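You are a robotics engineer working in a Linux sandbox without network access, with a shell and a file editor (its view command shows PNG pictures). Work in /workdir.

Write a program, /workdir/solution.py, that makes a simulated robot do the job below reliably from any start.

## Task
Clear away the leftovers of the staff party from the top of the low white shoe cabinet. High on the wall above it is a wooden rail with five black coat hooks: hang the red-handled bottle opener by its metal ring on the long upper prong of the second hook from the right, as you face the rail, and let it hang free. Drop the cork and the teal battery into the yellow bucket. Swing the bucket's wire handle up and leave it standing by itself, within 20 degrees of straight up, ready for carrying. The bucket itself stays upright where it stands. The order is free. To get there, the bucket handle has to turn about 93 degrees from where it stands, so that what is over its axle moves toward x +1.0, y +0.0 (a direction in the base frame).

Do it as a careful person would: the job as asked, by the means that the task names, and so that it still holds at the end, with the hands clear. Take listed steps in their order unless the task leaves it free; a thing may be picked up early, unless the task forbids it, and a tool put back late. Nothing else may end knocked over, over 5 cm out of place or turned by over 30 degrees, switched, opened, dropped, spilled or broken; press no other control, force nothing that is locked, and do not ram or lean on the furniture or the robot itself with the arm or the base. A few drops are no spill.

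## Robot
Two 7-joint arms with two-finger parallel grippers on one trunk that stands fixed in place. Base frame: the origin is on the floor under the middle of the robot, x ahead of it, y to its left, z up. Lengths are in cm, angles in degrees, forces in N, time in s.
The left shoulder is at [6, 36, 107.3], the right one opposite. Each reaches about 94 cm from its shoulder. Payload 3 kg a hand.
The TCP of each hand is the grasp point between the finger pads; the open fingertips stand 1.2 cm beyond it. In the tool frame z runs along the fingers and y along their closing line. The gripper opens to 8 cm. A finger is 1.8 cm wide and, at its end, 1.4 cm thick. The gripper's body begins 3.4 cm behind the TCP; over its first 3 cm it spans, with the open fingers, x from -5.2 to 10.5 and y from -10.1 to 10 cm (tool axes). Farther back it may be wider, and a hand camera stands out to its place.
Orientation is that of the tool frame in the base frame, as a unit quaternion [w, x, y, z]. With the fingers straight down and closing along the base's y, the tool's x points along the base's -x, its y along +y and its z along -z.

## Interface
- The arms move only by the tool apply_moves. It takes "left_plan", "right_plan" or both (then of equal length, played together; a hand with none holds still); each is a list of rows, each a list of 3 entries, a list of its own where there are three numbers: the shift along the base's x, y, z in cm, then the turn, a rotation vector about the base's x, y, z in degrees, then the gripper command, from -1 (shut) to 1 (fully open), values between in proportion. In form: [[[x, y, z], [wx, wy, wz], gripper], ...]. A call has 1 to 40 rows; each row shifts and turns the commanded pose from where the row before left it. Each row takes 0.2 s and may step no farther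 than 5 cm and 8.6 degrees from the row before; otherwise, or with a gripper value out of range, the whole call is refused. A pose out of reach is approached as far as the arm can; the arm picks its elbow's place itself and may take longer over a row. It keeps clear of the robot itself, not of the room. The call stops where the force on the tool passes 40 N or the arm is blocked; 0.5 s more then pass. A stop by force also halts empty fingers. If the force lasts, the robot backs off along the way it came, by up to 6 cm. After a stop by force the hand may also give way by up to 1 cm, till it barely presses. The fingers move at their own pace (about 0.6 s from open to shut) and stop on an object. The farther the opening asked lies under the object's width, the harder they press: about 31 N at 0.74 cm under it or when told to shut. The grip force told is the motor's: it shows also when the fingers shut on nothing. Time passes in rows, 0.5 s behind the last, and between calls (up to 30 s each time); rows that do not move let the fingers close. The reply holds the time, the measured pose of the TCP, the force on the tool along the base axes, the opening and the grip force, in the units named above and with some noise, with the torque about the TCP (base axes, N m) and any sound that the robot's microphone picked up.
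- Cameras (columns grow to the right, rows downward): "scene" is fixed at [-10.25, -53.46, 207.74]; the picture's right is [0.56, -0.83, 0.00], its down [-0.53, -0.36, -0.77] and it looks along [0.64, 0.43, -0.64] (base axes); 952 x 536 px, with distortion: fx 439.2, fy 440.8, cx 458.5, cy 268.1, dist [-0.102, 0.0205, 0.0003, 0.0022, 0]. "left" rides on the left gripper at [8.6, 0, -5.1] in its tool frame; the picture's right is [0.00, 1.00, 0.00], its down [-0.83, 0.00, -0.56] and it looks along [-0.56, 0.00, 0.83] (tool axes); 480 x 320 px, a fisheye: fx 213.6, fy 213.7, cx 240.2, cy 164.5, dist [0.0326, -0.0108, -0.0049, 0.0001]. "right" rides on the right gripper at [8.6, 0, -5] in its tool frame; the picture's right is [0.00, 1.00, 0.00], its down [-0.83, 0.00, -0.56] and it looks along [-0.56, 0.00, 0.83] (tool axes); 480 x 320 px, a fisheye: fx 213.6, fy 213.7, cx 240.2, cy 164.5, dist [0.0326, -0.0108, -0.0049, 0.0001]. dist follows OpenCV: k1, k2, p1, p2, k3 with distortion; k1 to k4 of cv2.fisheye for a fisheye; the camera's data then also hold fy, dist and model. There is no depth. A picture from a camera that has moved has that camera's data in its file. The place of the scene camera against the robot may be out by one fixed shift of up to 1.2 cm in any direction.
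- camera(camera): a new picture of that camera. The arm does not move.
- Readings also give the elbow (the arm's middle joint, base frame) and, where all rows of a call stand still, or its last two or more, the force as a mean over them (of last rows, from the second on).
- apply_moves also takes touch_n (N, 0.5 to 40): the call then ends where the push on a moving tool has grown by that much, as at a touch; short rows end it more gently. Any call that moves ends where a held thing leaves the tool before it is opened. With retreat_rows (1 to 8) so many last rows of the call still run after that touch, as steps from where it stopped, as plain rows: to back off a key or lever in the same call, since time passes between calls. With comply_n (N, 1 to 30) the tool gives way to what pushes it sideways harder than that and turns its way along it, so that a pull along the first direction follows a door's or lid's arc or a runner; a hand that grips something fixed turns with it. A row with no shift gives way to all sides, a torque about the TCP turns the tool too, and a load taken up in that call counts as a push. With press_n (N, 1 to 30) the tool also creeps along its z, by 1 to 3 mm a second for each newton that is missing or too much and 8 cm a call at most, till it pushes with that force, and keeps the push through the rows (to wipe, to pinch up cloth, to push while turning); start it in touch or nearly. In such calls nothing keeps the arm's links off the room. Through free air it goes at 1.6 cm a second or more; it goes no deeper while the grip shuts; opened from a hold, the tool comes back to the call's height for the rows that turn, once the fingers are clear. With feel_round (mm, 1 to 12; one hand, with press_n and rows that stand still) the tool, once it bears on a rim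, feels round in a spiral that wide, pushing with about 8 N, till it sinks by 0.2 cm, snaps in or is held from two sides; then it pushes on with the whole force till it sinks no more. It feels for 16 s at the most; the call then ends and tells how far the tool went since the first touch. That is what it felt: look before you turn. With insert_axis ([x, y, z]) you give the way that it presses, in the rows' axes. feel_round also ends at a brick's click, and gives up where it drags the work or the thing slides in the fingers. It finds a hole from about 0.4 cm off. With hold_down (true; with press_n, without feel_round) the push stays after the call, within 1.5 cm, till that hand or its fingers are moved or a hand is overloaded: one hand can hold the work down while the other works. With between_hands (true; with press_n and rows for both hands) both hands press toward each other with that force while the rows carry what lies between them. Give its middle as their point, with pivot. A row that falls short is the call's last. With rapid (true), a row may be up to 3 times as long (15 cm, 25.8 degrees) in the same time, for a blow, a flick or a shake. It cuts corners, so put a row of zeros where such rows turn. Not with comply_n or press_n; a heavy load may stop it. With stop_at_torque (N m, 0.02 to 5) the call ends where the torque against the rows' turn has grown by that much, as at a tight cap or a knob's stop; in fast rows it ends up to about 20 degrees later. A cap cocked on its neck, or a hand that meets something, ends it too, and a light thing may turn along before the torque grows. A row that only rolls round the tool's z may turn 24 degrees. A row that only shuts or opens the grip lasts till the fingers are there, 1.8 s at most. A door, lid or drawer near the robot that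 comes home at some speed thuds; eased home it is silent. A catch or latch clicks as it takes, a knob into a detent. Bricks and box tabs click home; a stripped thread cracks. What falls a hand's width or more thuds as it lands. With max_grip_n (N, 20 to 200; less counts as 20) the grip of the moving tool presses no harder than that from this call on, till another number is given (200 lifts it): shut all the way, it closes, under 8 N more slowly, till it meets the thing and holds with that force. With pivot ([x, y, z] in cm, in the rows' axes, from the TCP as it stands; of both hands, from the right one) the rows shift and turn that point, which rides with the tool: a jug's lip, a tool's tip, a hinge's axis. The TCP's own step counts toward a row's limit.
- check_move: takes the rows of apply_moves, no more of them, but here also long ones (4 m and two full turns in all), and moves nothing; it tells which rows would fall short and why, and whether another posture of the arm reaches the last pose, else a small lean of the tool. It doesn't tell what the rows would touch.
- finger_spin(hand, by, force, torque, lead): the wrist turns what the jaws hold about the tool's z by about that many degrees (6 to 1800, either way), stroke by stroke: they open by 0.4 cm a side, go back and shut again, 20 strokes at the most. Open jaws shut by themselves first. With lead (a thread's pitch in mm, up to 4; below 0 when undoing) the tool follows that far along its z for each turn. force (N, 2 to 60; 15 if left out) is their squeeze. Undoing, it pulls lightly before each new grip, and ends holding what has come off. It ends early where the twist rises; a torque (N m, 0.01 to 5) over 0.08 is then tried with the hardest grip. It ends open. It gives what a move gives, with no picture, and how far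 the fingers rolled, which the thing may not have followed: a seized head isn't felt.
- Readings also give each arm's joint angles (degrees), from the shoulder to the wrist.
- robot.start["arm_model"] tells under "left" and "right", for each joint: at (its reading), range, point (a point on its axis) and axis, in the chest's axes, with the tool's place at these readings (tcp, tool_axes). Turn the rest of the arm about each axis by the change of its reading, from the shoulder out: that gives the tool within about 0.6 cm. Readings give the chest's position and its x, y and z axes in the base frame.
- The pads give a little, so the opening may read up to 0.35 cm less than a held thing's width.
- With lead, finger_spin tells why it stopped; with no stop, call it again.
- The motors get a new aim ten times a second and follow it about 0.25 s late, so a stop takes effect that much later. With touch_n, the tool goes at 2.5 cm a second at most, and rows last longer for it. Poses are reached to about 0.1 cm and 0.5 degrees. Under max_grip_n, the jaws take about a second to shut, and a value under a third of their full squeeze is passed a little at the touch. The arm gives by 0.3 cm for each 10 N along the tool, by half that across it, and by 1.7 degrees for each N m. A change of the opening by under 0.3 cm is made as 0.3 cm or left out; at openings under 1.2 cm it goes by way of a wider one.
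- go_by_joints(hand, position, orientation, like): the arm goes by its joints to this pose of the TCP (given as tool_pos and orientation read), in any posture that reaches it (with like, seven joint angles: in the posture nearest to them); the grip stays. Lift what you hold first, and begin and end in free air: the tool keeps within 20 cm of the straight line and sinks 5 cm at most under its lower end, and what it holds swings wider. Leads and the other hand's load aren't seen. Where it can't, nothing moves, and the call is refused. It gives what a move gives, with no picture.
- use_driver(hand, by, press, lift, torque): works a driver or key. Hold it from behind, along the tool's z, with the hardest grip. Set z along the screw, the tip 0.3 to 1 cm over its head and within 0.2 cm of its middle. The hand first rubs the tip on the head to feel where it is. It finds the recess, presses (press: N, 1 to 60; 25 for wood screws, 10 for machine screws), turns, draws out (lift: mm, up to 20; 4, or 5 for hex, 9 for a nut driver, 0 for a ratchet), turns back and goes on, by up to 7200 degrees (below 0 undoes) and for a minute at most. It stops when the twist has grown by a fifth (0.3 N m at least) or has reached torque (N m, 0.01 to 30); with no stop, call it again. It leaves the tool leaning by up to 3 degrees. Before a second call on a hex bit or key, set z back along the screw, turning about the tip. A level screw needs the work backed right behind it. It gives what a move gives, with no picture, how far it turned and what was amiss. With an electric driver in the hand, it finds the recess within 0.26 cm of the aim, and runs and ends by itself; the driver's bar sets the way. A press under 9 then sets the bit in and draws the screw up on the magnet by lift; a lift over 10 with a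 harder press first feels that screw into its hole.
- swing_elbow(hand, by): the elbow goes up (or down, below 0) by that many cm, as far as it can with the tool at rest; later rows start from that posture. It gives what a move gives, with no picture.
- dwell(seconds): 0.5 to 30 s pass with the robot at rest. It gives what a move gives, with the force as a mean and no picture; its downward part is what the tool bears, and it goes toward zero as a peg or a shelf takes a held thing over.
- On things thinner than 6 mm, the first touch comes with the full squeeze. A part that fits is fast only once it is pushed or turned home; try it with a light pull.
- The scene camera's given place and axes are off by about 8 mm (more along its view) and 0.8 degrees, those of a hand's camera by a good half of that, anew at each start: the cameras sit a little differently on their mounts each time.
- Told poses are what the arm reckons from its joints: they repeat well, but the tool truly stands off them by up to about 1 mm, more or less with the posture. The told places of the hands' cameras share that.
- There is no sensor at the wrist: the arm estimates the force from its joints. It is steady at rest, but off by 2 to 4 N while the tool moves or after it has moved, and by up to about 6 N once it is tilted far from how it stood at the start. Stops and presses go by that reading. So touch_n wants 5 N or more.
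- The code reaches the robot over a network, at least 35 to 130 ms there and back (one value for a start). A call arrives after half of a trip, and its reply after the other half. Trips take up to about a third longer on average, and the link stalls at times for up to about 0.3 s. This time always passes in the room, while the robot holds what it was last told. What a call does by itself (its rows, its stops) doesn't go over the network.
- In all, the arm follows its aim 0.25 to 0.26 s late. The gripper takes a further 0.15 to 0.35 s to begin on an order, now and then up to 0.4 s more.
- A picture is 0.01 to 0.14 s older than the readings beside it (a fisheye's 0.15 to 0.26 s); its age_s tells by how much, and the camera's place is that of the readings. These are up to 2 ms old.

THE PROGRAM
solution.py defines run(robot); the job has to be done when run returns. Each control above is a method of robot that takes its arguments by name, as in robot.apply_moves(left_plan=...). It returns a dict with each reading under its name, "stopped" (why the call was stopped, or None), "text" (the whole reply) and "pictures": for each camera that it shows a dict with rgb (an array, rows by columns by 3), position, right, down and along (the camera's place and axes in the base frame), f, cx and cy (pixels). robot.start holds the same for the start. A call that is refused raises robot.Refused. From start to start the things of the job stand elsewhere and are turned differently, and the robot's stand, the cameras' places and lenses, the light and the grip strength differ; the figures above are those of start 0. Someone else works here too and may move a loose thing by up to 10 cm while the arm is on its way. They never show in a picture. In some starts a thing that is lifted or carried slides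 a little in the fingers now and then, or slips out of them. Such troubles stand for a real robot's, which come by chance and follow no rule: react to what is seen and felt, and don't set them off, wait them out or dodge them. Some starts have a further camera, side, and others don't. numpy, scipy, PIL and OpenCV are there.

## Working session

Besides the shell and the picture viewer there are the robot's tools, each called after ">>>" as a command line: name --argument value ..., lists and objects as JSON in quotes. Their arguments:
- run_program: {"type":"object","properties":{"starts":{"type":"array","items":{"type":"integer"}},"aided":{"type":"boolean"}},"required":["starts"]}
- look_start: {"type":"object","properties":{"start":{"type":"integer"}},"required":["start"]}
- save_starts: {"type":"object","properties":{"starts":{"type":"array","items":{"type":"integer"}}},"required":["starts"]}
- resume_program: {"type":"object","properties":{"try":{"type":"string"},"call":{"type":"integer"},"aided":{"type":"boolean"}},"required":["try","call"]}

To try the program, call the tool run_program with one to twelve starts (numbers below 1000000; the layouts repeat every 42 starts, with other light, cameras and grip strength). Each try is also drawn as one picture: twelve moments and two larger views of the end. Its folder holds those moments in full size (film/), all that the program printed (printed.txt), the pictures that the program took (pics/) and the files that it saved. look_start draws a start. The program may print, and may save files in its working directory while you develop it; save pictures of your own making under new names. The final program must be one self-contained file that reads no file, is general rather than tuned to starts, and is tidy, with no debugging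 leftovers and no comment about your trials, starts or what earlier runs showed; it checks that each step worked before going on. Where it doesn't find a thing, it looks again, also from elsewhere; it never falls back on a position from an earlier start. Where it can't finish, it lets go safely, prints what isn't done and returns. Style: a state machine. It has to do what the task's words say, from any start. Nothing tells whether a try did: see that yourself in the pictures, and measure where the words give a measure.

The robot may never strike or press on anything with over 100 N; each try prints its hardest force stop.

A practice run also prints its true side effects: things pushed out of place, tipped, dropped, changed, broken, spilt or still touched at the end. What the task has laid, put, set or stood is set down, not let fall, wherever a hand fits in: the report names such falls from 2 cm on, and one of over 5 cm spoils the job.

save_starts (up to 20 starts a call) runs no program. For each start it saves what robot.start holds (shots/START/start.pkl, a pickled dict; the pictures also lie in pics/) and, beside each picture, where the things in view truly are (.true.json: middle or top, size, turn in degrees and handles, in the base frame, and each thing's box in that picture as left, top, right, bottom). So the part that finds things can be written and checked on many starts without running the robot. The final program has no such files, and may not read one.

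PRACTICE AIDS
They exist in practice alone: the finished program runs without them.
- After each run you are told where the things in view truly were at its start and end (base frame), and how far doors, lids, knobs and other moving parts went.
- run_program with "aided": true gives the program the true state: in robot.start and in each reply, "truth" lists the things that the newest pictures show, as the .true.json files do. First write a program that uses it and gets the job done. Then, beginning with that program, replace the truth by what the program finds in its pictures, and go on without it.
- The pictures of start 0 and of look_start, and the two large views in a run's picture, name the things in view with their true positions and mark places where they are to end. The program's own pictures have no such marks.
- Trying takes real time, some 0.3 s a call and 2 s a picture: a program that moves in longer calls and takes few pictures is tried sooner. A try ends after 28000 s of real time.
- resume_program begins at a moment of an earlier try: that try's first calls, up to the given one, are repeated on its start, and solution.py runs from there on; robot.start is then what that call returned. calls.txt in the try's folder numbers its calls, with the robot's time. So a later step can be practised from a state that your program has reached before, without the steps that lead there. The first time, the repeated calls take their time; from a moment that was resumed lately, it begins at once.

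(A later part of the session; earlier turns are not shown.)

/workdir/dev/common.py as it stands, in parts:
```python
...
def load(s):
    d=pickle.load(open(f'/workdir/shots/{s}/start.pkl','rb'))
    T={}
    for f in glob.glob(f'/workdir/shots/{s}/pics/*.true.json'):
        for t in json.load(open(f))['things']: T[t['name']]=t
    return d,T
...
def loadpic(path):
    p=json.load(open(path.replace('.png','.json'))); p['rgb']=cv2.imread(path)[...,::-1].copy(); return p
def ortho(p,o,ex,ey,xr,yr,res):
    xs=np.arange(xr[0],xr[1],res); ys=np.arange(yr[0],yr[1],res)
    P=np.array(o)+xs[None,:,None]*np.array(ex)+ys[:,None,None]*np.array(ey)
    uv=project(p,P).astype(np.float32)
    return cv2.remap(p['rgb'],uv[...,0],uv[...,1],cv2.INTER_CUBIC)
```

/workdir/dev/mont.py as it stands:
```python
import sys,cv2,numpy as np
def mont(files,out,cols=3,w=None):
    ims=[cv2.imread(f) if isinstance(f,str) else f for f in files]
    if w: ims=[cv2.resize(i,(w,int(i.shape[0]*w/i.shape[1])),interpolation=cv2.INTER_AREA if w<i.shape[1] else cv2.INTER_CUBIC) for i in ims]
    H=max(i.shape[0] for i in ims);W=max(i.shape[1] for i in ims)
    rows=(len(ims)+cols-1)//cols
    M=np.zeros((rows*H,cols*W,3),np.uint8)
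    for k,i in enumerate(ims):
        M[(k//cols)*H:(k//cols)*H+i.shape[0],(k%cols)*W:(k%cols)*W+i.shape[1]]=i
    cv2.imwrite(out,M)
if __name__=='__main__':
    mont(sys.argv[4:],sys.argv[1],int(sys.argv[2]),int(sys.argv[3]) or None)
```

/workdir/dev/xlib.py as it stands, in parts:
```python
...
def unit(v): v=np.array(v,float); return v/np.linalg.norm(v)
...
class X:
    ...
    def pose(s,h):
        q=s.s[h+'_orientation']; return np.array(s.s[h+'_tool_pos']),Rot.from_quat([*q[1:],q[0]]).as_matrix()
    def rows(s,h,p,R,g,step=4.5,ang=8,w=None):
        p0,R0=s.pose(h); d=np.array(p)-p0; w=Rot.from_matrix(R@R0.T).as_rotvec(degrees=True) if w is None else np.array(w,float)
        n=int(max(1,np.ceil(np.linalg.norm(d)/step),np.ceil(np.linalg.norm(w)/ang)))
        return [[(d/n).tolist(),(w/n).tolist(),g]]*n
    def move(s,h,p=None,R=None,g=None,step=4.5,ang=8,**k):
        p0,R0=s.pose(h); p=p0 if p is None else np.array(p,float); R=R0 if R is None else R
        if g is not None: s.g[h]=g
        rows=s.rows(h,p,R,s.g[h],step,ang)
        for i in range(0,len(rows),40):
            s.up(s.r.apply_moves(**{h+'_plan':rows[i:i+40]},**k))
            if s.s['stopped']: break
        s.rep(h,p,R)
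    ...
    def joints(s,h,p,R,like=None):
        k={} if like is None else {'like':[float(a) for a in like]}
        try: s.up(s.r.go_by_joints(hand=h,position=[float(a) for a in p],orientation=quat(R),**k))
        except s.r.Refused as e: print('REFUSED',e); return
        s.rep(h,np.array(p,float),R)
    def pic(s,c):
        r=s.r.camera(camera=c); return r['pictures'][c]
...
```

>>> run_program --starts '[0]' --aided true

```text
start 0: the program ran to its end; ended at 50 s after 34 calls; force stops 0; side effects: none; picture: runs/004_start0/film.png
truly, at the start (base frame, cm): bottle opener middle [60.4, -31.4, 51.2], turned -122.0 degrees; fourth coat hooks hook top [79.5, -24.0, 166.8], turned -90.0 degrees; battery middle [66.4, -19.7, 52.4], turned -49.0 degrees; bucket middle [70.0, 5.0, 63.2], turned -90.0 degrees; cork middle [70.2, -43.3, 51.7], turned -141.0 degrees; bucket handle middle [56.7, 5.0, 73.8], turned to 93.0 degrees (shut 93.0, open -93.0); key cabinet door middle [60.1, 59.8, 148.0], turned to 0.0 degrees (shut 0.0, open 105.0)
truly, at the end (base frame, cm): bottle opener middle [60.4, -31.4, 51.2], turned -122.0 degrees; fourth coat hooks hook top [79.5, -24.0, 166.8], turned -90.0 degrees; battery middle [66.4, -19.7, 52.4], turned -49.0 degrees; bucket middle [70.0, 5.0, 63.2], turned -90.0 degrees; cork middle [70.2, -43.3, 51.7], turned -141.0 degrees; bucket handle middle [56.7, 5.0, 73.8], turned to 93.0 degrees (shut 93.0, open -93.0); key cabinet door middle [60.1, 59.8, 148.0], turned to 0.0 degrees (shut 0.0, open 105.0)
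truly, parts that move: bucket handle turns from 93 (shut) to -93 (open) degrees: 93 at the start, 93 to 93 on the way, 93 at the end; key cabinet door turns from 0 (shut) to 105 (open) degrees: 0 at the start, 0 to 0 on the way, 0 at the end; shoe cabinet flap turns from 0 (shut) to 90 (open) degrees: -0 at the start, -0 to -0 on the way, -0 at the end
[0.06 0.1  0.01] ang 0.5 q [-54.2, 15.7, 68.4, 61.5, 44.4, 39.7, -53.4] F [0.4, 0.0, 0.3] w 7.99 None
[ 71.92 -17.4  163.52] [ 0.75 -0.66 -0.02]
right t 12.4 to [ 71.92 -17.4  163.52] err [-0.18 -1.14  0.  ] ang 6.5 q [19.5, 33.5, 28.4, 22.6, -94.2, 72.2, 51.5] F [1.1, -4.6, 3.3] w 7.99 None
right t 15.2 to [ 55. -30. 145.] err [ 0.08  0.02 -0.14] ang 0.5 q [9.1, -34.0, -0.9, 121.4, -12.7, 34.2, 14.5] F [0.0, -1.2, 0.6] w 7.99 None
right t 18.2 to [ 50. -10. 125.] err [0.01 0.01 0.04] ang 0.5 q [15.6, -8.4, 13.7, 101.4, 1.8, 87.2, 29.3] F [1.5, -1.6, -0.9] w 7.99 None
left t 19.6 to [ 52.  22. 122.] err [-0.08  0.06 -0.06] ang 0.4 q [5.9, -14.8, 9.7, 112.7, 2.2, 81.9, 15.0] F [-1.0, 0.9, 1.1] w 7.99 None
right t 22.9 to [ 50.    -0.99 132.27] err [ 0.09 -0.03  0.14] ang 0.2 q [35.1, -14.6, -7.8, 112.4, 53.4, 62.7, -80.7] F [-1.6, 2.0, -1.9] w 7.99 None
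left t 26.0 to [ 52.  22. 122.] err [0.07 0.   0.  ] ang 0.4 q [-3.8, -15.3, 18.0, 112.6, 4.5, 81.8, 103.1] F [0.7, -0.4, -0.5] w 7.99 None
left t 30.6 to [ 52.  22. 122.] err [ 0.09 -0.06  0.02] ang 38.7 q [81.9, -74.4, -65.6, 154.0, 1.3, 5.7, -37.3] F [0.8, -0.9, -1.0] w 7.99 stopped in row 20 (left hand): the arm was blocked; the commanded pose is now the measured one
left t 33.8 to [ 52.  36. 130.] err [-0.04 -0.01 -0.02] ang 0.3 q [42.2, -19.9, -33.4, 101.9, -10.7, 94.7, 9.5] F [0.2, 1.5, -0.4] w 7.99 None
right t 37.0 to [ 50. -30. 110.] err [ 0.05 -0.02 -0.04] ang 0.3 q [0.2, -19.3, 6.8, 134.9, 2.7, 64.1, 5.6] F [0.1, 0.6, -0.1] w 7.99 None
right t 39.0 to [ 58. -32.  80.] err [-0.06  0.06  0.08] ang 0.3 q [-0.4, 24.4, 4.4, 132.2, -4.1, 23.7, 7.2] F [1.4, 0.5, -1.8] w 7.99 None
right t 40.7 to [ 60. -32.  62.] err [0.1  0.01 0.02] ang 0.4 q [2.5, 54.4, 1.0, 115.2, -5.8, 10.7, 8.6] F [1.6, -0.9, 0.6] w 7.99 None
right t 41.9 to [ 62. -32.  56.] err [-0.05  0.05 -0.06] ang 0.2 q [2.1, 65.6, 1.2, 104.0, -5.5, 10.4, 8.1] F [0.3, -2.1, 0.0] w 7.99 None
right t 44.2 to [ 58. -32.  90.] err [ 0.09 -0.13 -0.04] ang 0.5 q [-1.1, 10.7, 5.3, 133.2, -1.5, 35.7, 5.4] F [1.9, -1.6, 0.6] w 7.99 None
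right t 46.4 to [52.  0. 92.] err [-0.06  0.05  0.1 ] ang 0.5 q [22.3, 18.1, 16.3, 118.9, -7.3, 44.4, 43.1] F [-0.2, -2.2, -2.8] w 7.99 None
right t 47.9 to [54.  5. 81.] err [-0.03  0.03 -0.04] ang 0.3 q [26.7, 36.9, 14.2, 108.3, -14.3, 36.3, 49.7] F [0.5, -0.6, -0.7] w 7.99 None
right t 49.8 to [ 50. -10. 100.] err [ 0.07 -0.05 -0.01] ang 0.2 q [13.3, -1.4, 17.1, 131.5, 0.9, 49.4, 29.9] F [0.7, -1.2, -0.9] w 7.99 None
```

```bash
cd /workdir; ls runs/004_start0 runs/004_start0/pics | tr '\n' ' '; sed -n 15,48p runs/004_start0/printed.txt | cut -c1-250; head -5 runs/004_start0/calls.txt | cut -c1-200;  python3 dev/mont.py /tmp/m.png 3 640 $(ls runs/004_start0/pics/*right.png | tail -13| head -12)
```

```text
runs/004_start0: calls.txt film film.png pics printed.txt solution.py  runs/004_start0/pics: 000_left.json 000_left.png 000_right.json 000_right.png 000_scene.json 000_scene.png 003_right.json 003_right.png 006_right.json 006_right.png 008_right.json 008_right.png 010_right.json 010_right.png 013_right.json 013_right.png 019_right.json 019_right.png 022_right.json 022_right.png 024_right.json 024_right.png 030_right.json 030_right.png 032_right.json 032_right.png 034_right.json 034_right.png 038_right.json 038_right.png 040_right.json 040_right.png right_grasp_force: 0.1
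right_joint angles: [0.0, -5.8, 0.0, 90.5, 0.0, 95.3, 0.0]
right_elbow: [11.01, -36.02, 139.6]
chest position: [0.02, -0.01, 107.31]
chest axes: [[1.0, 0.0, 0.0], [0.0, 1.0, 0.0], [0.0, 0.0, 1.0]]
right t 2.2 to [ 55. -30. 145.] err [-0.01  0.03  0.05] ang 0.3 q [-0.3, -34.2, 6.1, 121.0, -4.3, 34.6, 8.8] F [1.3, -2.7, 1.5] w 7.99 None
clock: 2.2
left_tool_pos: [57.37, 35.94, 130.61]
left_orientation: [0.0, 0.0, 1.0, 0.001]
left_ft_force: [0.3, -0.2, -0.2]
left_torque: [-0.09, -0.18, -0.13]
left_width: 7.99
left_grasp_force: 0.1
left_joint angles: [-0.6, -5.7, 0.7, 90.4, 0.0, 95.3, 0.0]
left_elbow: [11.1, 35.99, 139.59]
right_tool_pos: [54.99, -29.97, 145.05]
right_orientation: [0.491, 0.0, 0.871, -0.002]
right_ft_force: [1.3, -2.7, 1.5]
right_torque: [0.28, 0.34, -0.31]
right_width: 7.99
right_grasp_force: 0.2
right_joint angles: [-0.3, -34.2, 6.1, 121.0, -4.3, 34.6, 8.8]
right_elbow: [-5.0, -35.11, 138.11]
right joints allow a turn about the tool's z of: [150.0, -250.0]
chest position: [0.03, -0.01, 107.31]
chest axes: [[1.0, -0.0001, -0.0002], [0.0001, 1.0, 0.0], [0.0002, 0.0, 1.0]] [] ['stopped', 'text', 'clock', 'left_tool_pos', 'left_orientation', 'left_ft_force', 'left_torque', 'left_width', 'left_grasp_force', 'left_joint angles', 'left_elbow', 'r
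[ 57.86 -24.   158.07] [ 1.   0.  -0.1]
right t 3.6 to [ 57.86 -24.   158.07] err [-0.01  0.01 -0.05] ang 0.2 q [-12.8, -26.6, 18.8, 108.2, -13.9, 13.4, 22.3] F [0.7, -2.0, 0.3] w 7.99 None
[ 66.68 -24.   160.8 ] [1.   0.   0.04]
right t 5.2 to [ 66.68 -24.   160.8 ] err [ 0.06 -0.01 -0.01] ang 0.2 q [-31.9, -9.9, 35.4, 90.5, -31.0, 6.4, 36.6] F [1.3, -2.7, 2.2] w 7.99 None
[ 70.7 -24.  163.8] [1.   0.   0.04]
right t 6.3 to [ 70.7 -24.  163.8] err [-0.09 -0.04  0.02] ang 0.3 q [-31.2, 3.3, 42.0, 73.0, -41.7, 16.0, 37.7] F [0.9, -2.7, 1.9] w 7.99 None
[ 71.92 -30.6  163.52] [ 0.75  0.66 -0.02]
right t 8.4 to [ 71.92 -30.6  163.52] err [0.06 0.1  0.01] ang 0.5 q [-54.2, 15.7, 68.4, 61.5, 44.4, 39.7, -53.4] F [0.4, 0.0, 0.3] w 7.99 None
1 2.2 s apply_moves
2 3.6 s apply_moves
3 3.7 s camera
4 5.2 s apply_moves
5 5.3 s camera
```

View /tmp/m.png

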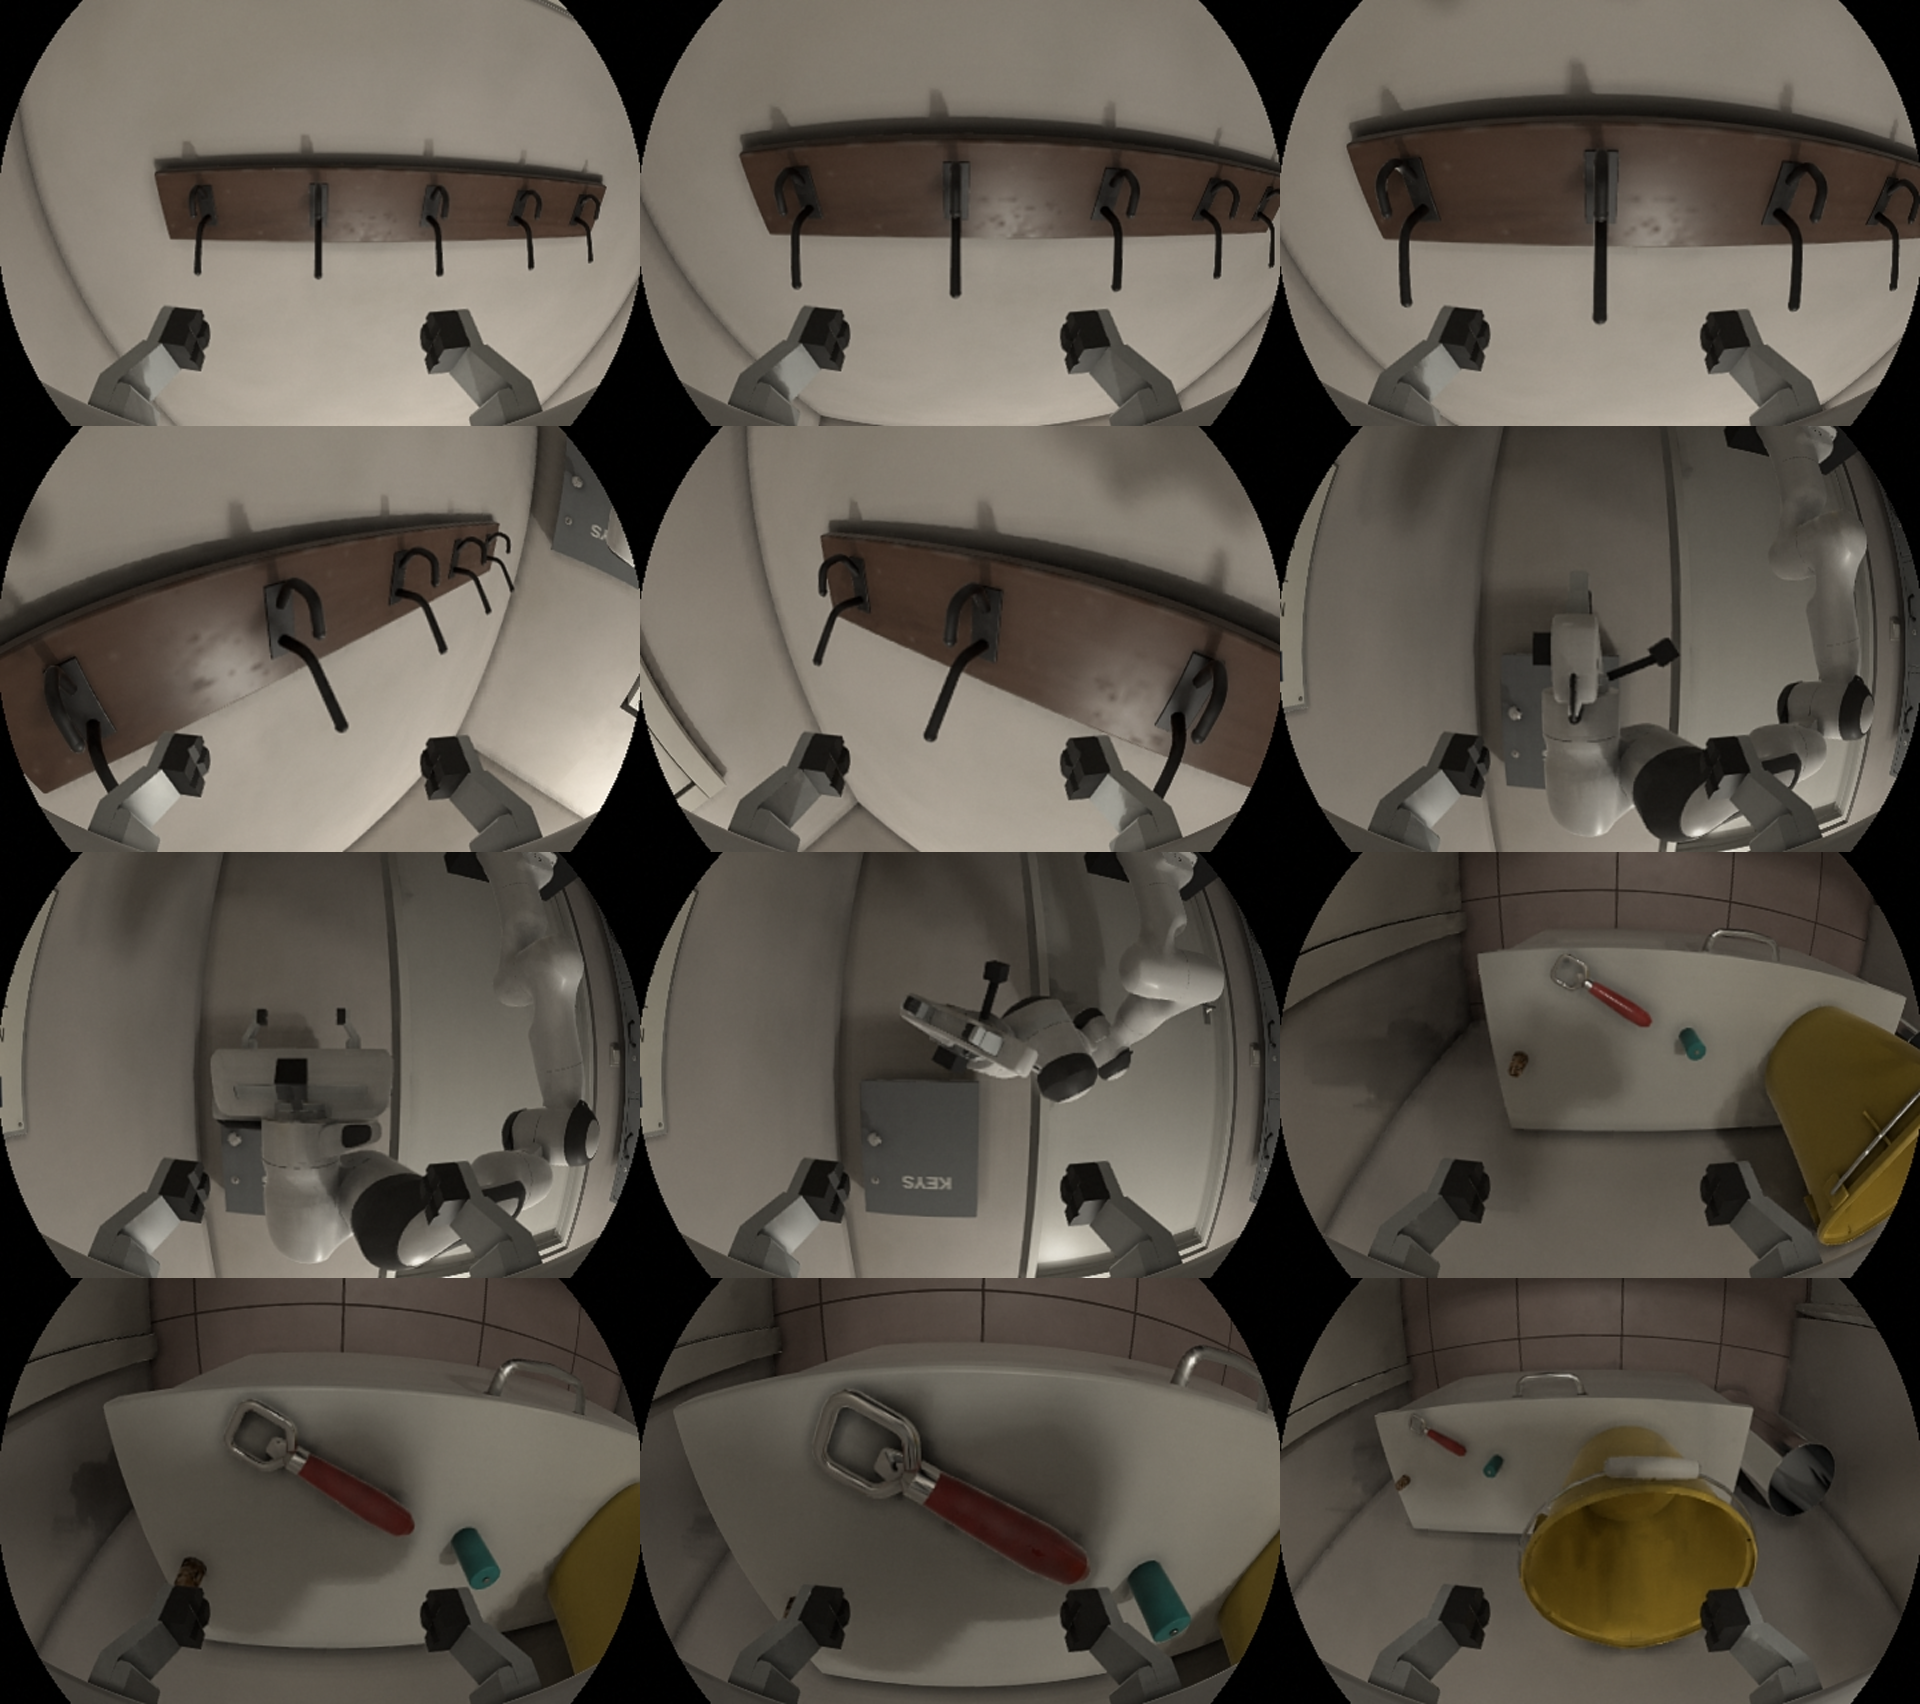

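```bash
cd /workdir; cat > dev/s4.py <<'E'
import sys; sys.path.insert(0,'dev')
from common import *
from mont import mont
def grid(m,xr,yr,res,st=1):
    m=np.clip(m.astype(float)*1.7,0,255).astype(np.uint8)[...,::-1].copy(); o=m.copy()
    for x in np.arange(np.ceil(xr[0]),xr[1],st): cv2.line(o,(int((x-xr[0])/res),0),(int((x-xr[0])/res),2000),(0,200,0),1); cv2.putText(m,'%g'%x,(int((x-xr[0])/res),12),0,0.4,(0,255,255))
    for y in np.arange(np.ceil(yr[0]),yr[1],st): cv2.line(o,(0,int((y-yr[0])/res)),(2000,int((y-yr[0])/res)),(0,200,0),1); cv2.putText(m,'%g'%y,(0,int((y-yr[0])/res)),0,0.4,(0,255,255))
    return cv2.addWeighted(m,0.75,o,0.25,0)
if __name__=='__main__':
    P=lambda n:loadpic(f'runs/004_start0/pics/{n:03d}_right.png')
    ims=[]
    for n in (10,13):
        xr,yr=(2,17),(-174,-156); ims.append(grid(ortho(P(n),[70,-24,0],[1,0,0],[0,0,-1],xr,yr,0.03),xr,yr,0.03))
    xr,yr=(-8,8),(-174,-156); ims.append(grid(ortho(P(8),[83,-24,0],[0,-1,0],[0,0,-1],xr,yr,0.03),xr,yr,0.03))
    a=np.radians(-122); e=np.array([np.cos(a),np.sin(a),0]); f=np.array([e[1],-e[0],0])
    xr,yr=(-8,8),(-4,4)
    o=[grid(ortho(P(n),[60.4,-31.4,z],e,f,xr,yr,0.03),xr,yr,0.03) for n,z in((34,51.1),(32,51.1))]
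    ims.append(np.vstack(o))
    xr,yr=(-16,16),(-150,-115)
    ims.append(grid(ortho(P(19),[52,22,0],[-1,0,0],[0,0,-1],xr,yr,0.06),xr,yr,0.06,2))
    ims.append(grid(ortho(P(22),[52,22,0],[-1,0,0],[0,0,-1],xr,yr,0.06),xr,yr,0.06,2))
    mont(ims,'/tmp/m.png',3)
E
python3 dev/s4.py
```

```text
(no output)
```

View /tmp/m.png

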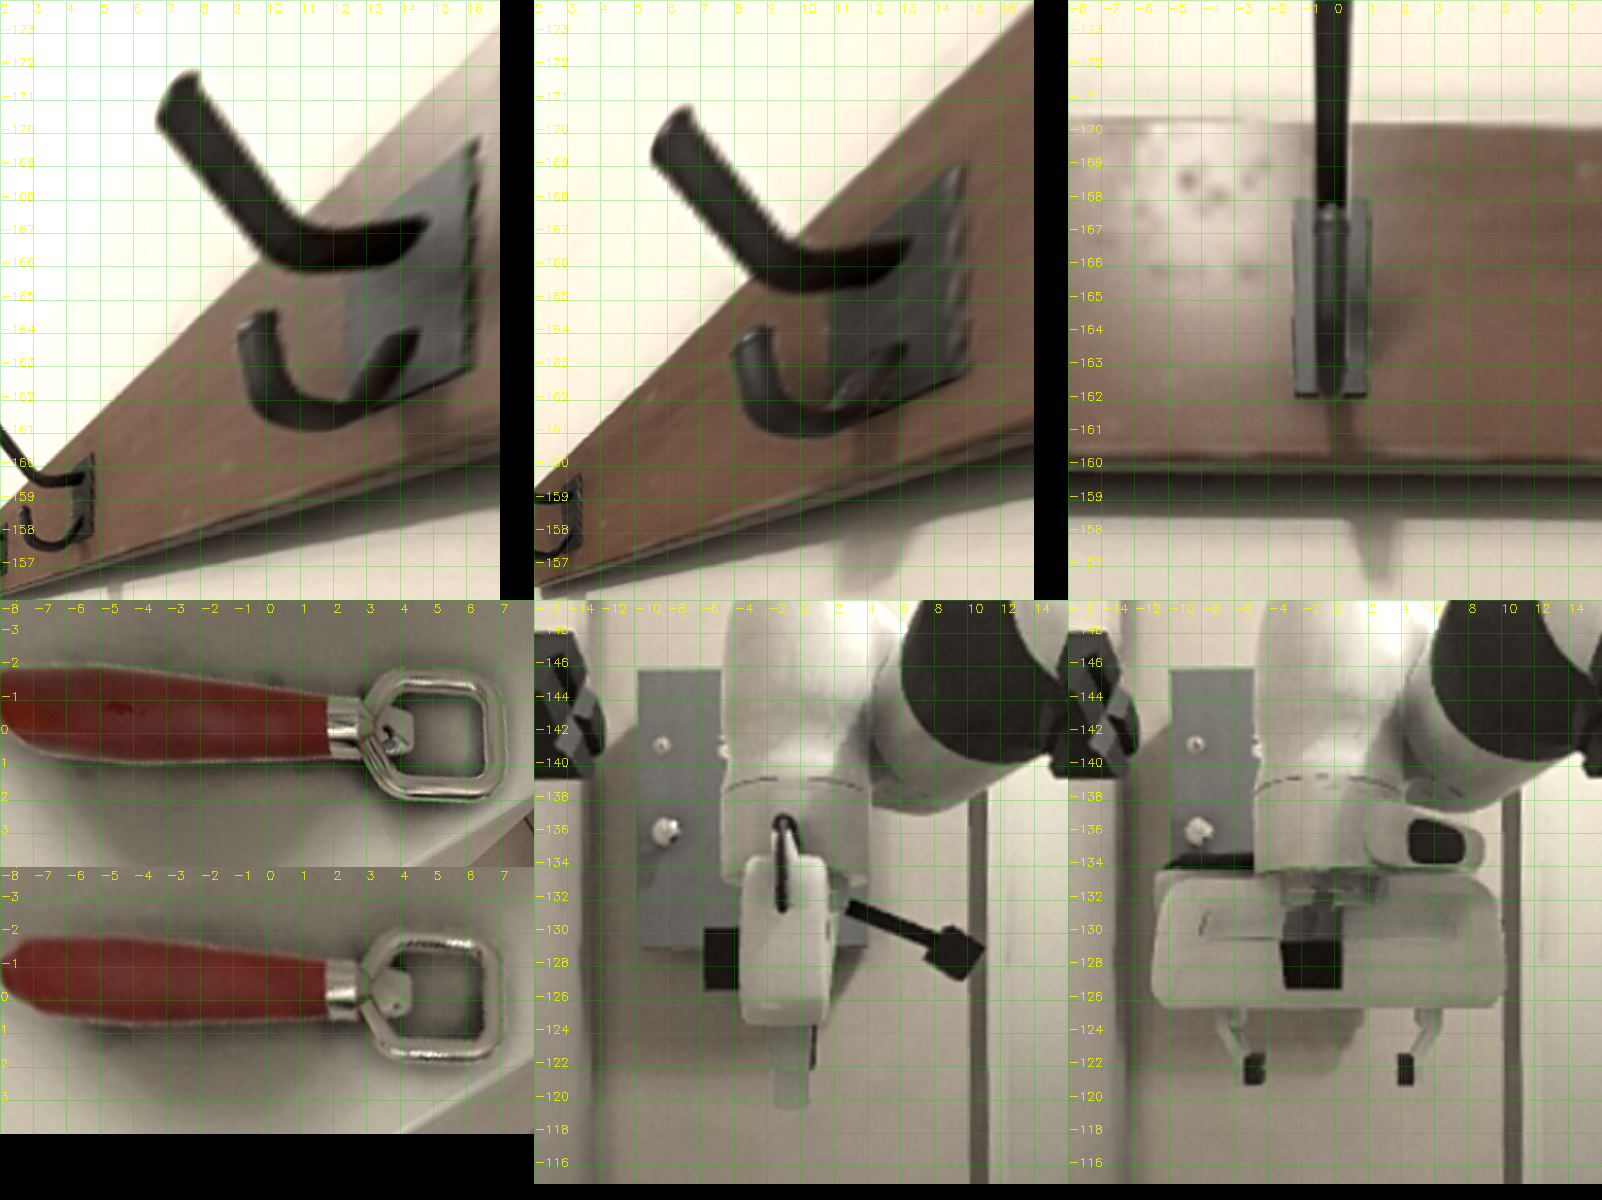

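```bash
cd /workdir; cat > dev/kin.py <<'E'
import numpy as np
from scipy.spatial.transform import Rotation as Rot
class Arm:
    def __init__(s,start,h):
        m=start['arm_model'][h]; C=np.array(start['chest axes']).T; c=np.array(start['chest position'])
        s.at=np.radians(m['at']); s.lo,s.hi=np.radians(m['range']).T
        s.pt=np.array(m['point'])@C.T+c; s.ax=np.array(m['axis'])@C.T; s.ax/=np.linalg.norm(s.ax,axis=1)[:,None]
        s.tcp=C@np.array(m['tcp'])+c; s.R=Rot.from_matrix(C@np.array(m['tool_axes']).T).as_matrix()
        s.K=np.array([np.cross(np.eye(3),a) for a in s.ax]); s.K2=s.K@s.K
    def chain(s,q):
        q=np.atleast_2d(q); d=q-s.at; R=np.broadcast_to(np.eye(3),(len(q),3,3)); t=np.zeros((len(q),3)); out=[]
        for i in range(7):
            Ri=np.eye(3)+np.sin(d[:,i])[:,None,None]*s.K[i]+(1-np.cos(d[:,i]))[:,None,None]*s.K2[i]
            p=R@s.pt[i]+t; R=R@Ri; t=p-R@s.pt[i]; out.append((R,t))
        return out
    def fk(s,q):
        R,t=s.chain(q)[-1]; return R@s.tcp+t,R@s.R
    def ik(s,p,R,q,it=60):
        q=np.array(np.atleast_2d(q),float)
        for _ in range(it):
            ch=s.chain(q); Re,te=ch[-1]; P=Re@s.tcp+te; T=Re@s.R
            e=np.concatenate([p-P,20*Rot.from_matrix(R@T.transpose(0,2,1)).as_rotvec()],1)
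            J=np.stack([np.concatenate([np.cross(r@s.ax[i],P-(r@s.pt[i]+t)),20*(r@s.ax[i])],1) for i,(r,t) in enumerate(ch)],2)
            dq=(J.transpose(0,2,1)@np.linalg.solve(J@J.transpose(0,2,1)+1.0*np.eye(6),e[...,None]))[...,0]
            dq/=np.maximum(1,np.abs(dq).max(1)/0.3)[:,None]; q=np.clip(q+dq,s.lo,s.hi)
        return q,np.linalg.norm(e,axis=1)
E
cat > dev/s5.py <<'E'
import sys; sys.path.insert(0,'dev')
from common import *
from kin import *
np.set_printoptions(precision=3,suppress=True,linewidth=200)
for s in (0,1,6):
  d,T=load(s)
  for h in('left','right'):
    a=Arm(d,h); ch=a.chain(np.zeros(7))
    print(s,h,[(list(np.round(R[0]@a.pt[i]+t[0],2).tolist()),np.round(R[0]@a.ax[i],3).tolist()) for i,(R,t) in enumerate(ch)],a.fk(np.zeros(7))[0],a.fk(np.zeros(7))[1][0].T.round(3).tolist())
d,T=load(0); a=Arm(d,'right')
for q,p in (([-54.2, 15.7, 68.4, 61.5, 44.4, 39.7, -53.4],[71.98,-30.5,163.53]),([2.1, 65.6, 1.2, 104.0, -5.5, 10.4, 8.1],[61.95,-31.95,55.94]),([26.7, 36.9, 14.2, 108.3, -14.3, 36.3, 49.7],[53.97,5.03,80.96])):
    print(a.fk(np.radians(q))[0]-p)
E
python3 dev/s5.py
cat dev/xlib.py dev/kin.py > solution.py; cat >> solution.py <<'E'
def run(robot):
    x=X(robot); h='right'; a=Arm(robot.start,h)
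    def goq(q):
        p,R=a.fk(np.radians(q)); print('like',q); x.joints(h,p[0],R[0],q)
    goq([10,-10,-20,100,10,80,0])
    print(x.last['text'][:300])
    goq([-30,-20,40,110,-20,70,-100])
    x.move(h); x.move(h,x.pose(h)[0]+[0,0,-2]); x.move(h,x.pose(h)[0]+[0,0,-5]); x.move(h,x.pose(h)[0]+[0,0,-10]);x.move(h,x.pose(h)[0]+[0,0,17])
    goq([0,0,0,100,0,70,-180])
    goq([40,30,0,70,0,50,-180])
    for j4 in (50,40,34,30,27):
        goq([40,107-j4*0.6-10,0,j4,0,25,-180]); x.pic('scene') if j4==30 else None
    goq([40,70,0,60,0,25,-180])
    p,R=a.fk(np.radians([40,84,0,27,0,35,-180])); p=p[0];R=R[0]; d=unit(p-[6,-36,107.3]); print(np.linalg.norm(p-[6,-36,107.3]))
    for back in (8,4,2,1,0.5,0.2,0,-0.5,3,8):
        if back in (0.2,-0.5): print(robot.check_move(right_plan=x.rows(h,p-d*back,R,1))['text'][:600])
        x.move(h,p-d*back,R,step=1)
    goq([0,0,0,100,0,70,-180])
    goq([0,0,0,100,0,70,0])
E
```

```text
0 left [([6.02, 35.99, 107.31], [0.0, 0.0, -1.0]), ([6.02, 35.99, 107.31], [0.0, 1.0, -0.0]), ([6.02, 35.99, 138.91], [0.0, 0.0, -1.0]), ([14.27, 35.99, 138.91], [0.0, 1.0, 0.0]), ([6.01, 35.99, 177.3], [0.0, 0.0, -1.0]), ([6.01, 35.99, 177.3], [0.0, 1.0, 0.0]), ([-2.79, 35.99, 188.01], [0.0, 0.0, -1.0])] [[ -2.791  35.986 198.005]] [[1.0, -0.0, 0.0], [0.0, 1.0, 0.0], [-0.0, -0.0, 1.0]]
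0 right [([6.02, -36.01, 107.31], [0.0, 0.0, 1.0]), ([6.02, -36.01, 107.31], [0.0, 1.0, -0.0]), ([6.02, -36.01, 138.91], [-0.0, -0.0, 1.0]), ([14.27, -36.01, 138.91], [0.0, 1.0, 0.0]), ([6.02, -36.01, 177.31], [-0.0, -0.0, 1.0]), ([6.02, -36.01, 177.31], [0.0, 1.0, -0.0]), ([-2.77, -36.0, 188.01], [0.0, 0.0, 1.0])] [[ -2.772 -36.005 198.006]] [[1.0, -0.0, -0.0], [0.0, 1.0, -0.0], [0.0, 0.0, 1.0]]
1 left [([5.98, 36.0, 107.28], [0.0, 0.0, -1.0]), ([5.98, 36.0, 107.28], [-0.0, 1.0, 0.0]), ([5.98, 36.0, 138.88], [-0.0, -0.0, -1.0]), ([14.23, 36.0, 138.88], [-0.0, 1.0, 0.0]), ([5.98, 36.0, 177.29], [-0.0, 0.0, -1.0]), ([5.98, 36.0, 177.29], [-0.0, 1.0, 0.0]), ([-2.82, 35.99, 187.98], [-0.0, 0.0, -1.0])] [[ -2.82   36.001 197.981]] [[1.0, 0.0, -0.0], [-0.0, 1.0, 0.0], [0.0, -0.0, 1.0]]
1 right [([5.98, -36.0, 107.28], [0.0, 0.0, 1.0]), ([5.98, -36.0, 107.28], [0.0, 1.0, 0.0]), ([5.98, -36.0, 138.88], [-0.0, 0.0, 1.0]), ([14.23, -36.0, 138.89], [0.0, 1.0, 0.0]), ([5.98, -36.01, 177.29], [-0.0, -0.0, 1.0]), ([5.98, -36.01, 177.29], [0.0, 1.0, 0.0]), ([-2.82, -36.01, 187.99], [-0.0, -0.0, 1.0])] [[ -2.825 -36.002 197.993]] [[1.0, -0.0, 0.0], [0.0, 1.0, 0.0], [-0.0, -0.0, 1.0]]
6 left [([6.0, 35.99, 107.3], [0.0, 0.0, -1.0]), ([6.0, 35.99, 107.3], [-0.0, 1.0, -0.0]), ([6.0, 35.99, 138.9], [-0.0, -0.0, -1.0]), ([14.25, 35.99, 138.9], [-0.0, 1.0, 0.0]), ([6.0, 35.99, 177.3], [0.0, 0.0, -1.0]), ([6.0, 35.99, 177.3], [-0.0, 1.0, 0.0]), ([-2.8, 35.99, 188.0], [-0.0, 0.0, -1.0])] [[ -2.804  35.987 197.999]] [[1.0, -0.0, -0.0], [0.0, 1.0, 0.0], [0.0, -0.0, 1.0]]
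6 right [([6.0, -36.01, 107.3], [0.0, 0.0, 1.0]), ([6.0, -36.01, 107.3], [0.0, 1.0, -0.0]), ([6.0, -36.01, 138.9], [0.0, -0.0, 1.0]), ([14.25, -36.01, 138.9], [-0.0, 1.0, 0.0]), ([6.0, -36.01, 177.29], [0.0, -0.0, 1.0]), ([6.0, -36.01, 177.29], [0.0, 1.0, 0.0]), ([-2.8, -36.01, 187.99], [0.0, -0.0, 1.0])] [[ -2.801 -36.015 197.99 ]] [[1.0, -0.0, -0.0], [0.0, 1.0, 0.0], [0.0, -0.0, 1.0]]
[[-0.029 -0.002  0.055]]
[[-0.048 -0.079 -0.045]]
[[ 0.009 -0.047  0.046]]
```

>>> run_program --starts '[38]' --aided true

```text
start 38: the program ran to its end; ended at 44 s after 30 calls; force stops 0; side effects: none; picture: runs/005_start38/film.png
truly, at the start (base frame, cm): bottle opener middle [71.1, -53.6, 51.2], turned -13.0 degrees; fourth coat hooks hook top [84.5, -34.0, 166.8], turned -90.0 degrees; battery middle [82.1, -31.6, 52.4], turned 119.0 degrees; bucket middle [75.0, -5.0, 63.2], turned -90.0 degrees; cork middle [66.8, -45.1, 51.7], turned -88.0 degrees; bucket handle middle [61.7, -5.0, 73.8], turned to 93.0 degrees (shut 93.0, open -93.0); key cabinet door middle [65.1, 49.8, 148.0], turned to 0.0 degrees (shut 0.0, open 105.0)
truly, at the end (base frame, cm): bottle opener middle [71.1, -53.6, 51.2], turned -13.0 degrees; fourth coat hooks hook top [84.5, -34.0, 166.8], turned -90.0 degrees; battery middle [82.1, -31.6, 52.4], turned 119.0 degrees; bucket middle [75.0, -5.0, 63.2], turned -90.0 degrees; cork middle [66.8, -45.1, 51.7], turned -88.0 degrees; bucket handle middle [61.7, -5.0, 73.8], turned to 93.0 degrees (shut 93.0, open -93.0); key cabinet door middle [65.1, 49.8, 148.0], turned to 0.0 degrees (shut 0.0, open 105.0)
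truly, parts that move: bucket handle turns from 93 (shut) to -93 (open) degrees: 93 at the start, 93 to 93 on the way, 93 at the end; key cabinet door turns from 0 (shut) to 105 (open) degrees: 0 at the start, 0 to 0 on the way, 0 at the end
, 30, 0, 25, -180]
right t 19.4 to [76.93 23.51 92.47] err [ 0.02 -0.04 -0.04] ang 0.2 q [38.9, 78.4, 3.0, 31.2, -4.3, 24.4, -178.5] F [3.7, -1.1, -0.9] w 8.0 None
like [40, 80.8, 0, 27, 0, 25, -180]
right t 20.3 to [77.06 23.62 92.71] err [ 0.01 -0.02 -0.06] ang 0.2 q [39.0, 79.9, 3.1, 28.7, -4.1, 24.5, -178.6] F [3.4, -1.0, -1.7] w 8.0 None
like [40, 70, 0, 60, 0, 25, -180]
right t 22.1 to [70.31 17.96 76.94] err [-0.06 -0.01 -0.04] ang 0.1 q [39.3, 69.9, 1.0, 60.3, -1.9, 24.8, -179.0] F [2.9, -0.7, 0.9] w 8.0 None
92.9079115888441
right t 24.7 to [68.98 16.84 86.09] err [0.03 0.08 0.06] ang 0.3 q [39.3, 53.4, 0.8, 81.2, -0.9, 11.4, -179.4] F [2.6, -2.0, -1.2] w 8.0 None
right t 26.1 to [71.95 19.33 85.09] err [ 0.08 -0.1  -0.02] ang 0.3 q [39.3, 62.8, 0.8, 65.3, -1.8, 17.7, -179.0] F [1.2, -1.7, 0.3] w 8.0 None
right t 27.4 to [73.44 20.58 84.59] err [-0.04  0.08  0.  ] ang 0.2 q [39.5, 69.2, 1.0, 53.6, -2.0, 23.3, -178.9] F [1.9, -2.6, -0.3] w 8.0 None
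right t 28.2 to [74.18 21.2  84.34] err [-0.03 -0.04  0.01] ang 0.2 q [39.4, 73.3, 1.2, 46.3, -2.0, 26.5, -179.1] F [1.0, -2.3, 2.0] w 8.0 None
right t 29.0 to [74.55 21.51 84.21] err [ 0.   -0.05  0.06] ang 0.5 q [39.2, 76.1, 1.7, 41.6, -1.7, 28.0, -179.5] F [2.1, -1.3, 0.8] w 8.0 None
every row is in reach
right t 29.9 to [74.77 21.7  84.14] err [ 0.03  0.03 -0.1 ] ang 0.3 q [39.5, 80.2, 1.3, 33.9, -1.9, 32.1, -179.3] F [2.2, -1.1, 0.6] w 8.0 None
right t 30.9 to [74.92 21.82 84.09] err [-0.02 -0.01  0.03] ang 0.4 q [39.5, 81.4, 1.4, 32.0, -2.0, 32.2, -179.4] F [2.6, -0.9, 0.6] w 8.0 None
right hand would fall short: row 1 (row 1: the arm is stretched; short by 0.5 cm and 0.0 degrees; no clear posture reaches the last pose from here)
right t 31.9 to [75.29 22.13 83.97] err [-0.38 -0.32  0.14] ang 0.4 q [39.5, 81.4, 1.3, 32.1, -2.0, 32.2, -179.3] F [2.8, -0.9, 0.1] w 8.0 None
right t 33.0 to [72.69 19.95 84.84] err [ 0.06  0.06 -0.02] ang 0.1 q [39.1, 65.9, 1.3, 59.6, -2.7, 20.5, -178.4] F [4.3, 0.6, 0.4] w 8.0 None
right t 34.9 to [68.98 16.84 86.09] err [-0.09 -0.03  0.02] ang 0.3 q [38.8, 53.2, 1.3, 81.7, -3.8, 11.2, -177.2] F [2.8, -0.1, -0.5] w 8.0 None
like [0, 0, 0, 100, 0, 70, -180]
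right t 37.9 to [ 65.75 -36.01 121.5 ] err [0.03 0.01 0.02] ang 0.3 q [7.1, 0.0, -7.1, 100.0, 0.0, 69.9, -180.2] F [1.9, -1.5, 1.1] w 8.0 None
like [0, 0, 0, 100, 0, 70, 0]
right t 43.7 to [ 65.76 -36.   121.5 ] err [-0.02 -0.02  0.06] ang 0.2 q [6.2, 0.0, -6.2, 100.0, -0.1, 70.0, 0.1] F [2.5, -1.1, -0.4] w 8.0 None
```

```bash
cd /workdir; grep -E "^(like|right t)" runs/005_start38/printed.txt | head -21 | cut -c1-170; grep -v -E "^(like|right|left|chest)" runs/005_start38/printed.txt | head
```

```text
like [10, -10, -20, 100, 10, 80, 0]
right t 1.4 to [ 59.09 -43.08 129.14] err [-0.04  0.01 -0.03] ang 0.3 q [8.8, -10.0, -19.0, 100.2, 10.4, 79.9, -0.2] F [1.3, -0.7, 1.1] w 8.0 None
like [-30, -20, 40, 110, -20, 70, -100]
right t 4.5 to [ 58.06 -29.26 129.34] err [ 0.01 -0.   -0.05] ang 0.2 q [-28.8, -19.6, 39.2, 110.0, -20.8, 70.2, -99.4] F [2.1, -3.1, 0.9] w 8.0 None
right t 5.3 to [ 58.07 -29.26 129.29] err [-0.01  0.01  0.  ] ang 0.3 q [-28.8, -19.6, 39.1, 110.0, -20.7, 70.2, -99.3] F [2.2, -2.9, 1.0] w 8.0 None
right t 6.1 to [ 58.06 -29.25 127.29] err [-0.04 -0.01  0.05] ang 0.2 q [-28.3, -20.0, 39.0, 113.1, -21.1, 67.7, -98.0] F [0.9, -1.0, 0.4] w 8.0 None
right t 7.1 to [ 58.02 -29.26 122.34] err [ 0.03 -0.04 -0.05] ang 0.3 q [-27.5, -20.0, 39.0, 120.3, -22.4, 61.3, -94.7] F [0.3, -1.7, 0.5] w 8.0 None
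right t 8.3 to [ 58.05 -29.3  112.29] err [0.04 0.01 0.01] ang 0.1 q [-30.7, -16.7, 43.5, 130.8, -27.9, 49.9, -85.4] F [0.4, -1.0, -0.2] w 8.0 None
right t 9.7 to [ 58.09 -29.29 129.3 ] err [-0.07  0.05  0.07] ang 0.2 q [-28.7, -19.8, 38.9, 110.1, -20.4, 70.1, -99.9] F [0.4, -1.5, -1.3] w 8.0 None
like [0, 0, 0, 100, 0, 70, -180]
right t 12.4 to [ 65.75 -36.01 121.5 ] err [ 0.02 -0.02  0.02] ang 0.2 q [-6.4, 0.1, 6.4, 99.8, -0.1, 70.2, -179.8] F [0.4, 0.6, 0.3] w 8.0 None
like [40, 30, 0, 70, 0, 50, -180]
right t 14.4 to [ 67.41  15.52 118.47] err [ 0.02  0.08 -0.04] ang 0.1 q [39.8, 30.1, 0.3, 69.9, -0.2, 50.0, -179.8] F [1.7, -1.1, 0.3] w 8.0 None
like [40, 67.0, 0, 50, 0, 25, -180]
right t 16.2 to [74.91 21.81 91.07] err [0.01 0.   0.1 ] ang 0.2 q [38.5, 67.0, 2.7, 50.0, -4.2, 25.0, -178.0] F [2.2, -1.7, 0.1] w 8.0 None
like [40, 73.0, 0, 40, 0, 25, -180]
right t 17.3 to [76.16 22.87 91.73] err [-0.05  0.03 -0.03] ang 0.2 q [38.7, 72.8, 3.0, 40.6, -4.2, 24.7, -178.2] F [3.0, -2.0, 0.3] w 8.0 None
like [40, 76.6, 0, 34, 0, 25, -180]
right t 18.3 to [76.68 23.3  92.17] err [ 0.01 -0.03  0.01] ang 0.1 q [38.8, 76.4, 3.0, 34.3, -4.3, 25.0, -178.4] F [4.2, -2.0, -0.5] w 8.0 None
like [40, 79.0, 0, 30, 0, 25, -180]
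right t 19.4 to [76.93 23.51 92.47] err [ 0.02 -0.04 -0.04] ang 0.2 q [38.9, 78.4, 3.0, 31.2, -4.3, 24.4, -178.5] F [3.7, -1.1, -0.9] w 8.0 None
clock: 1.4
92.9079115888441
every row is in reach
```

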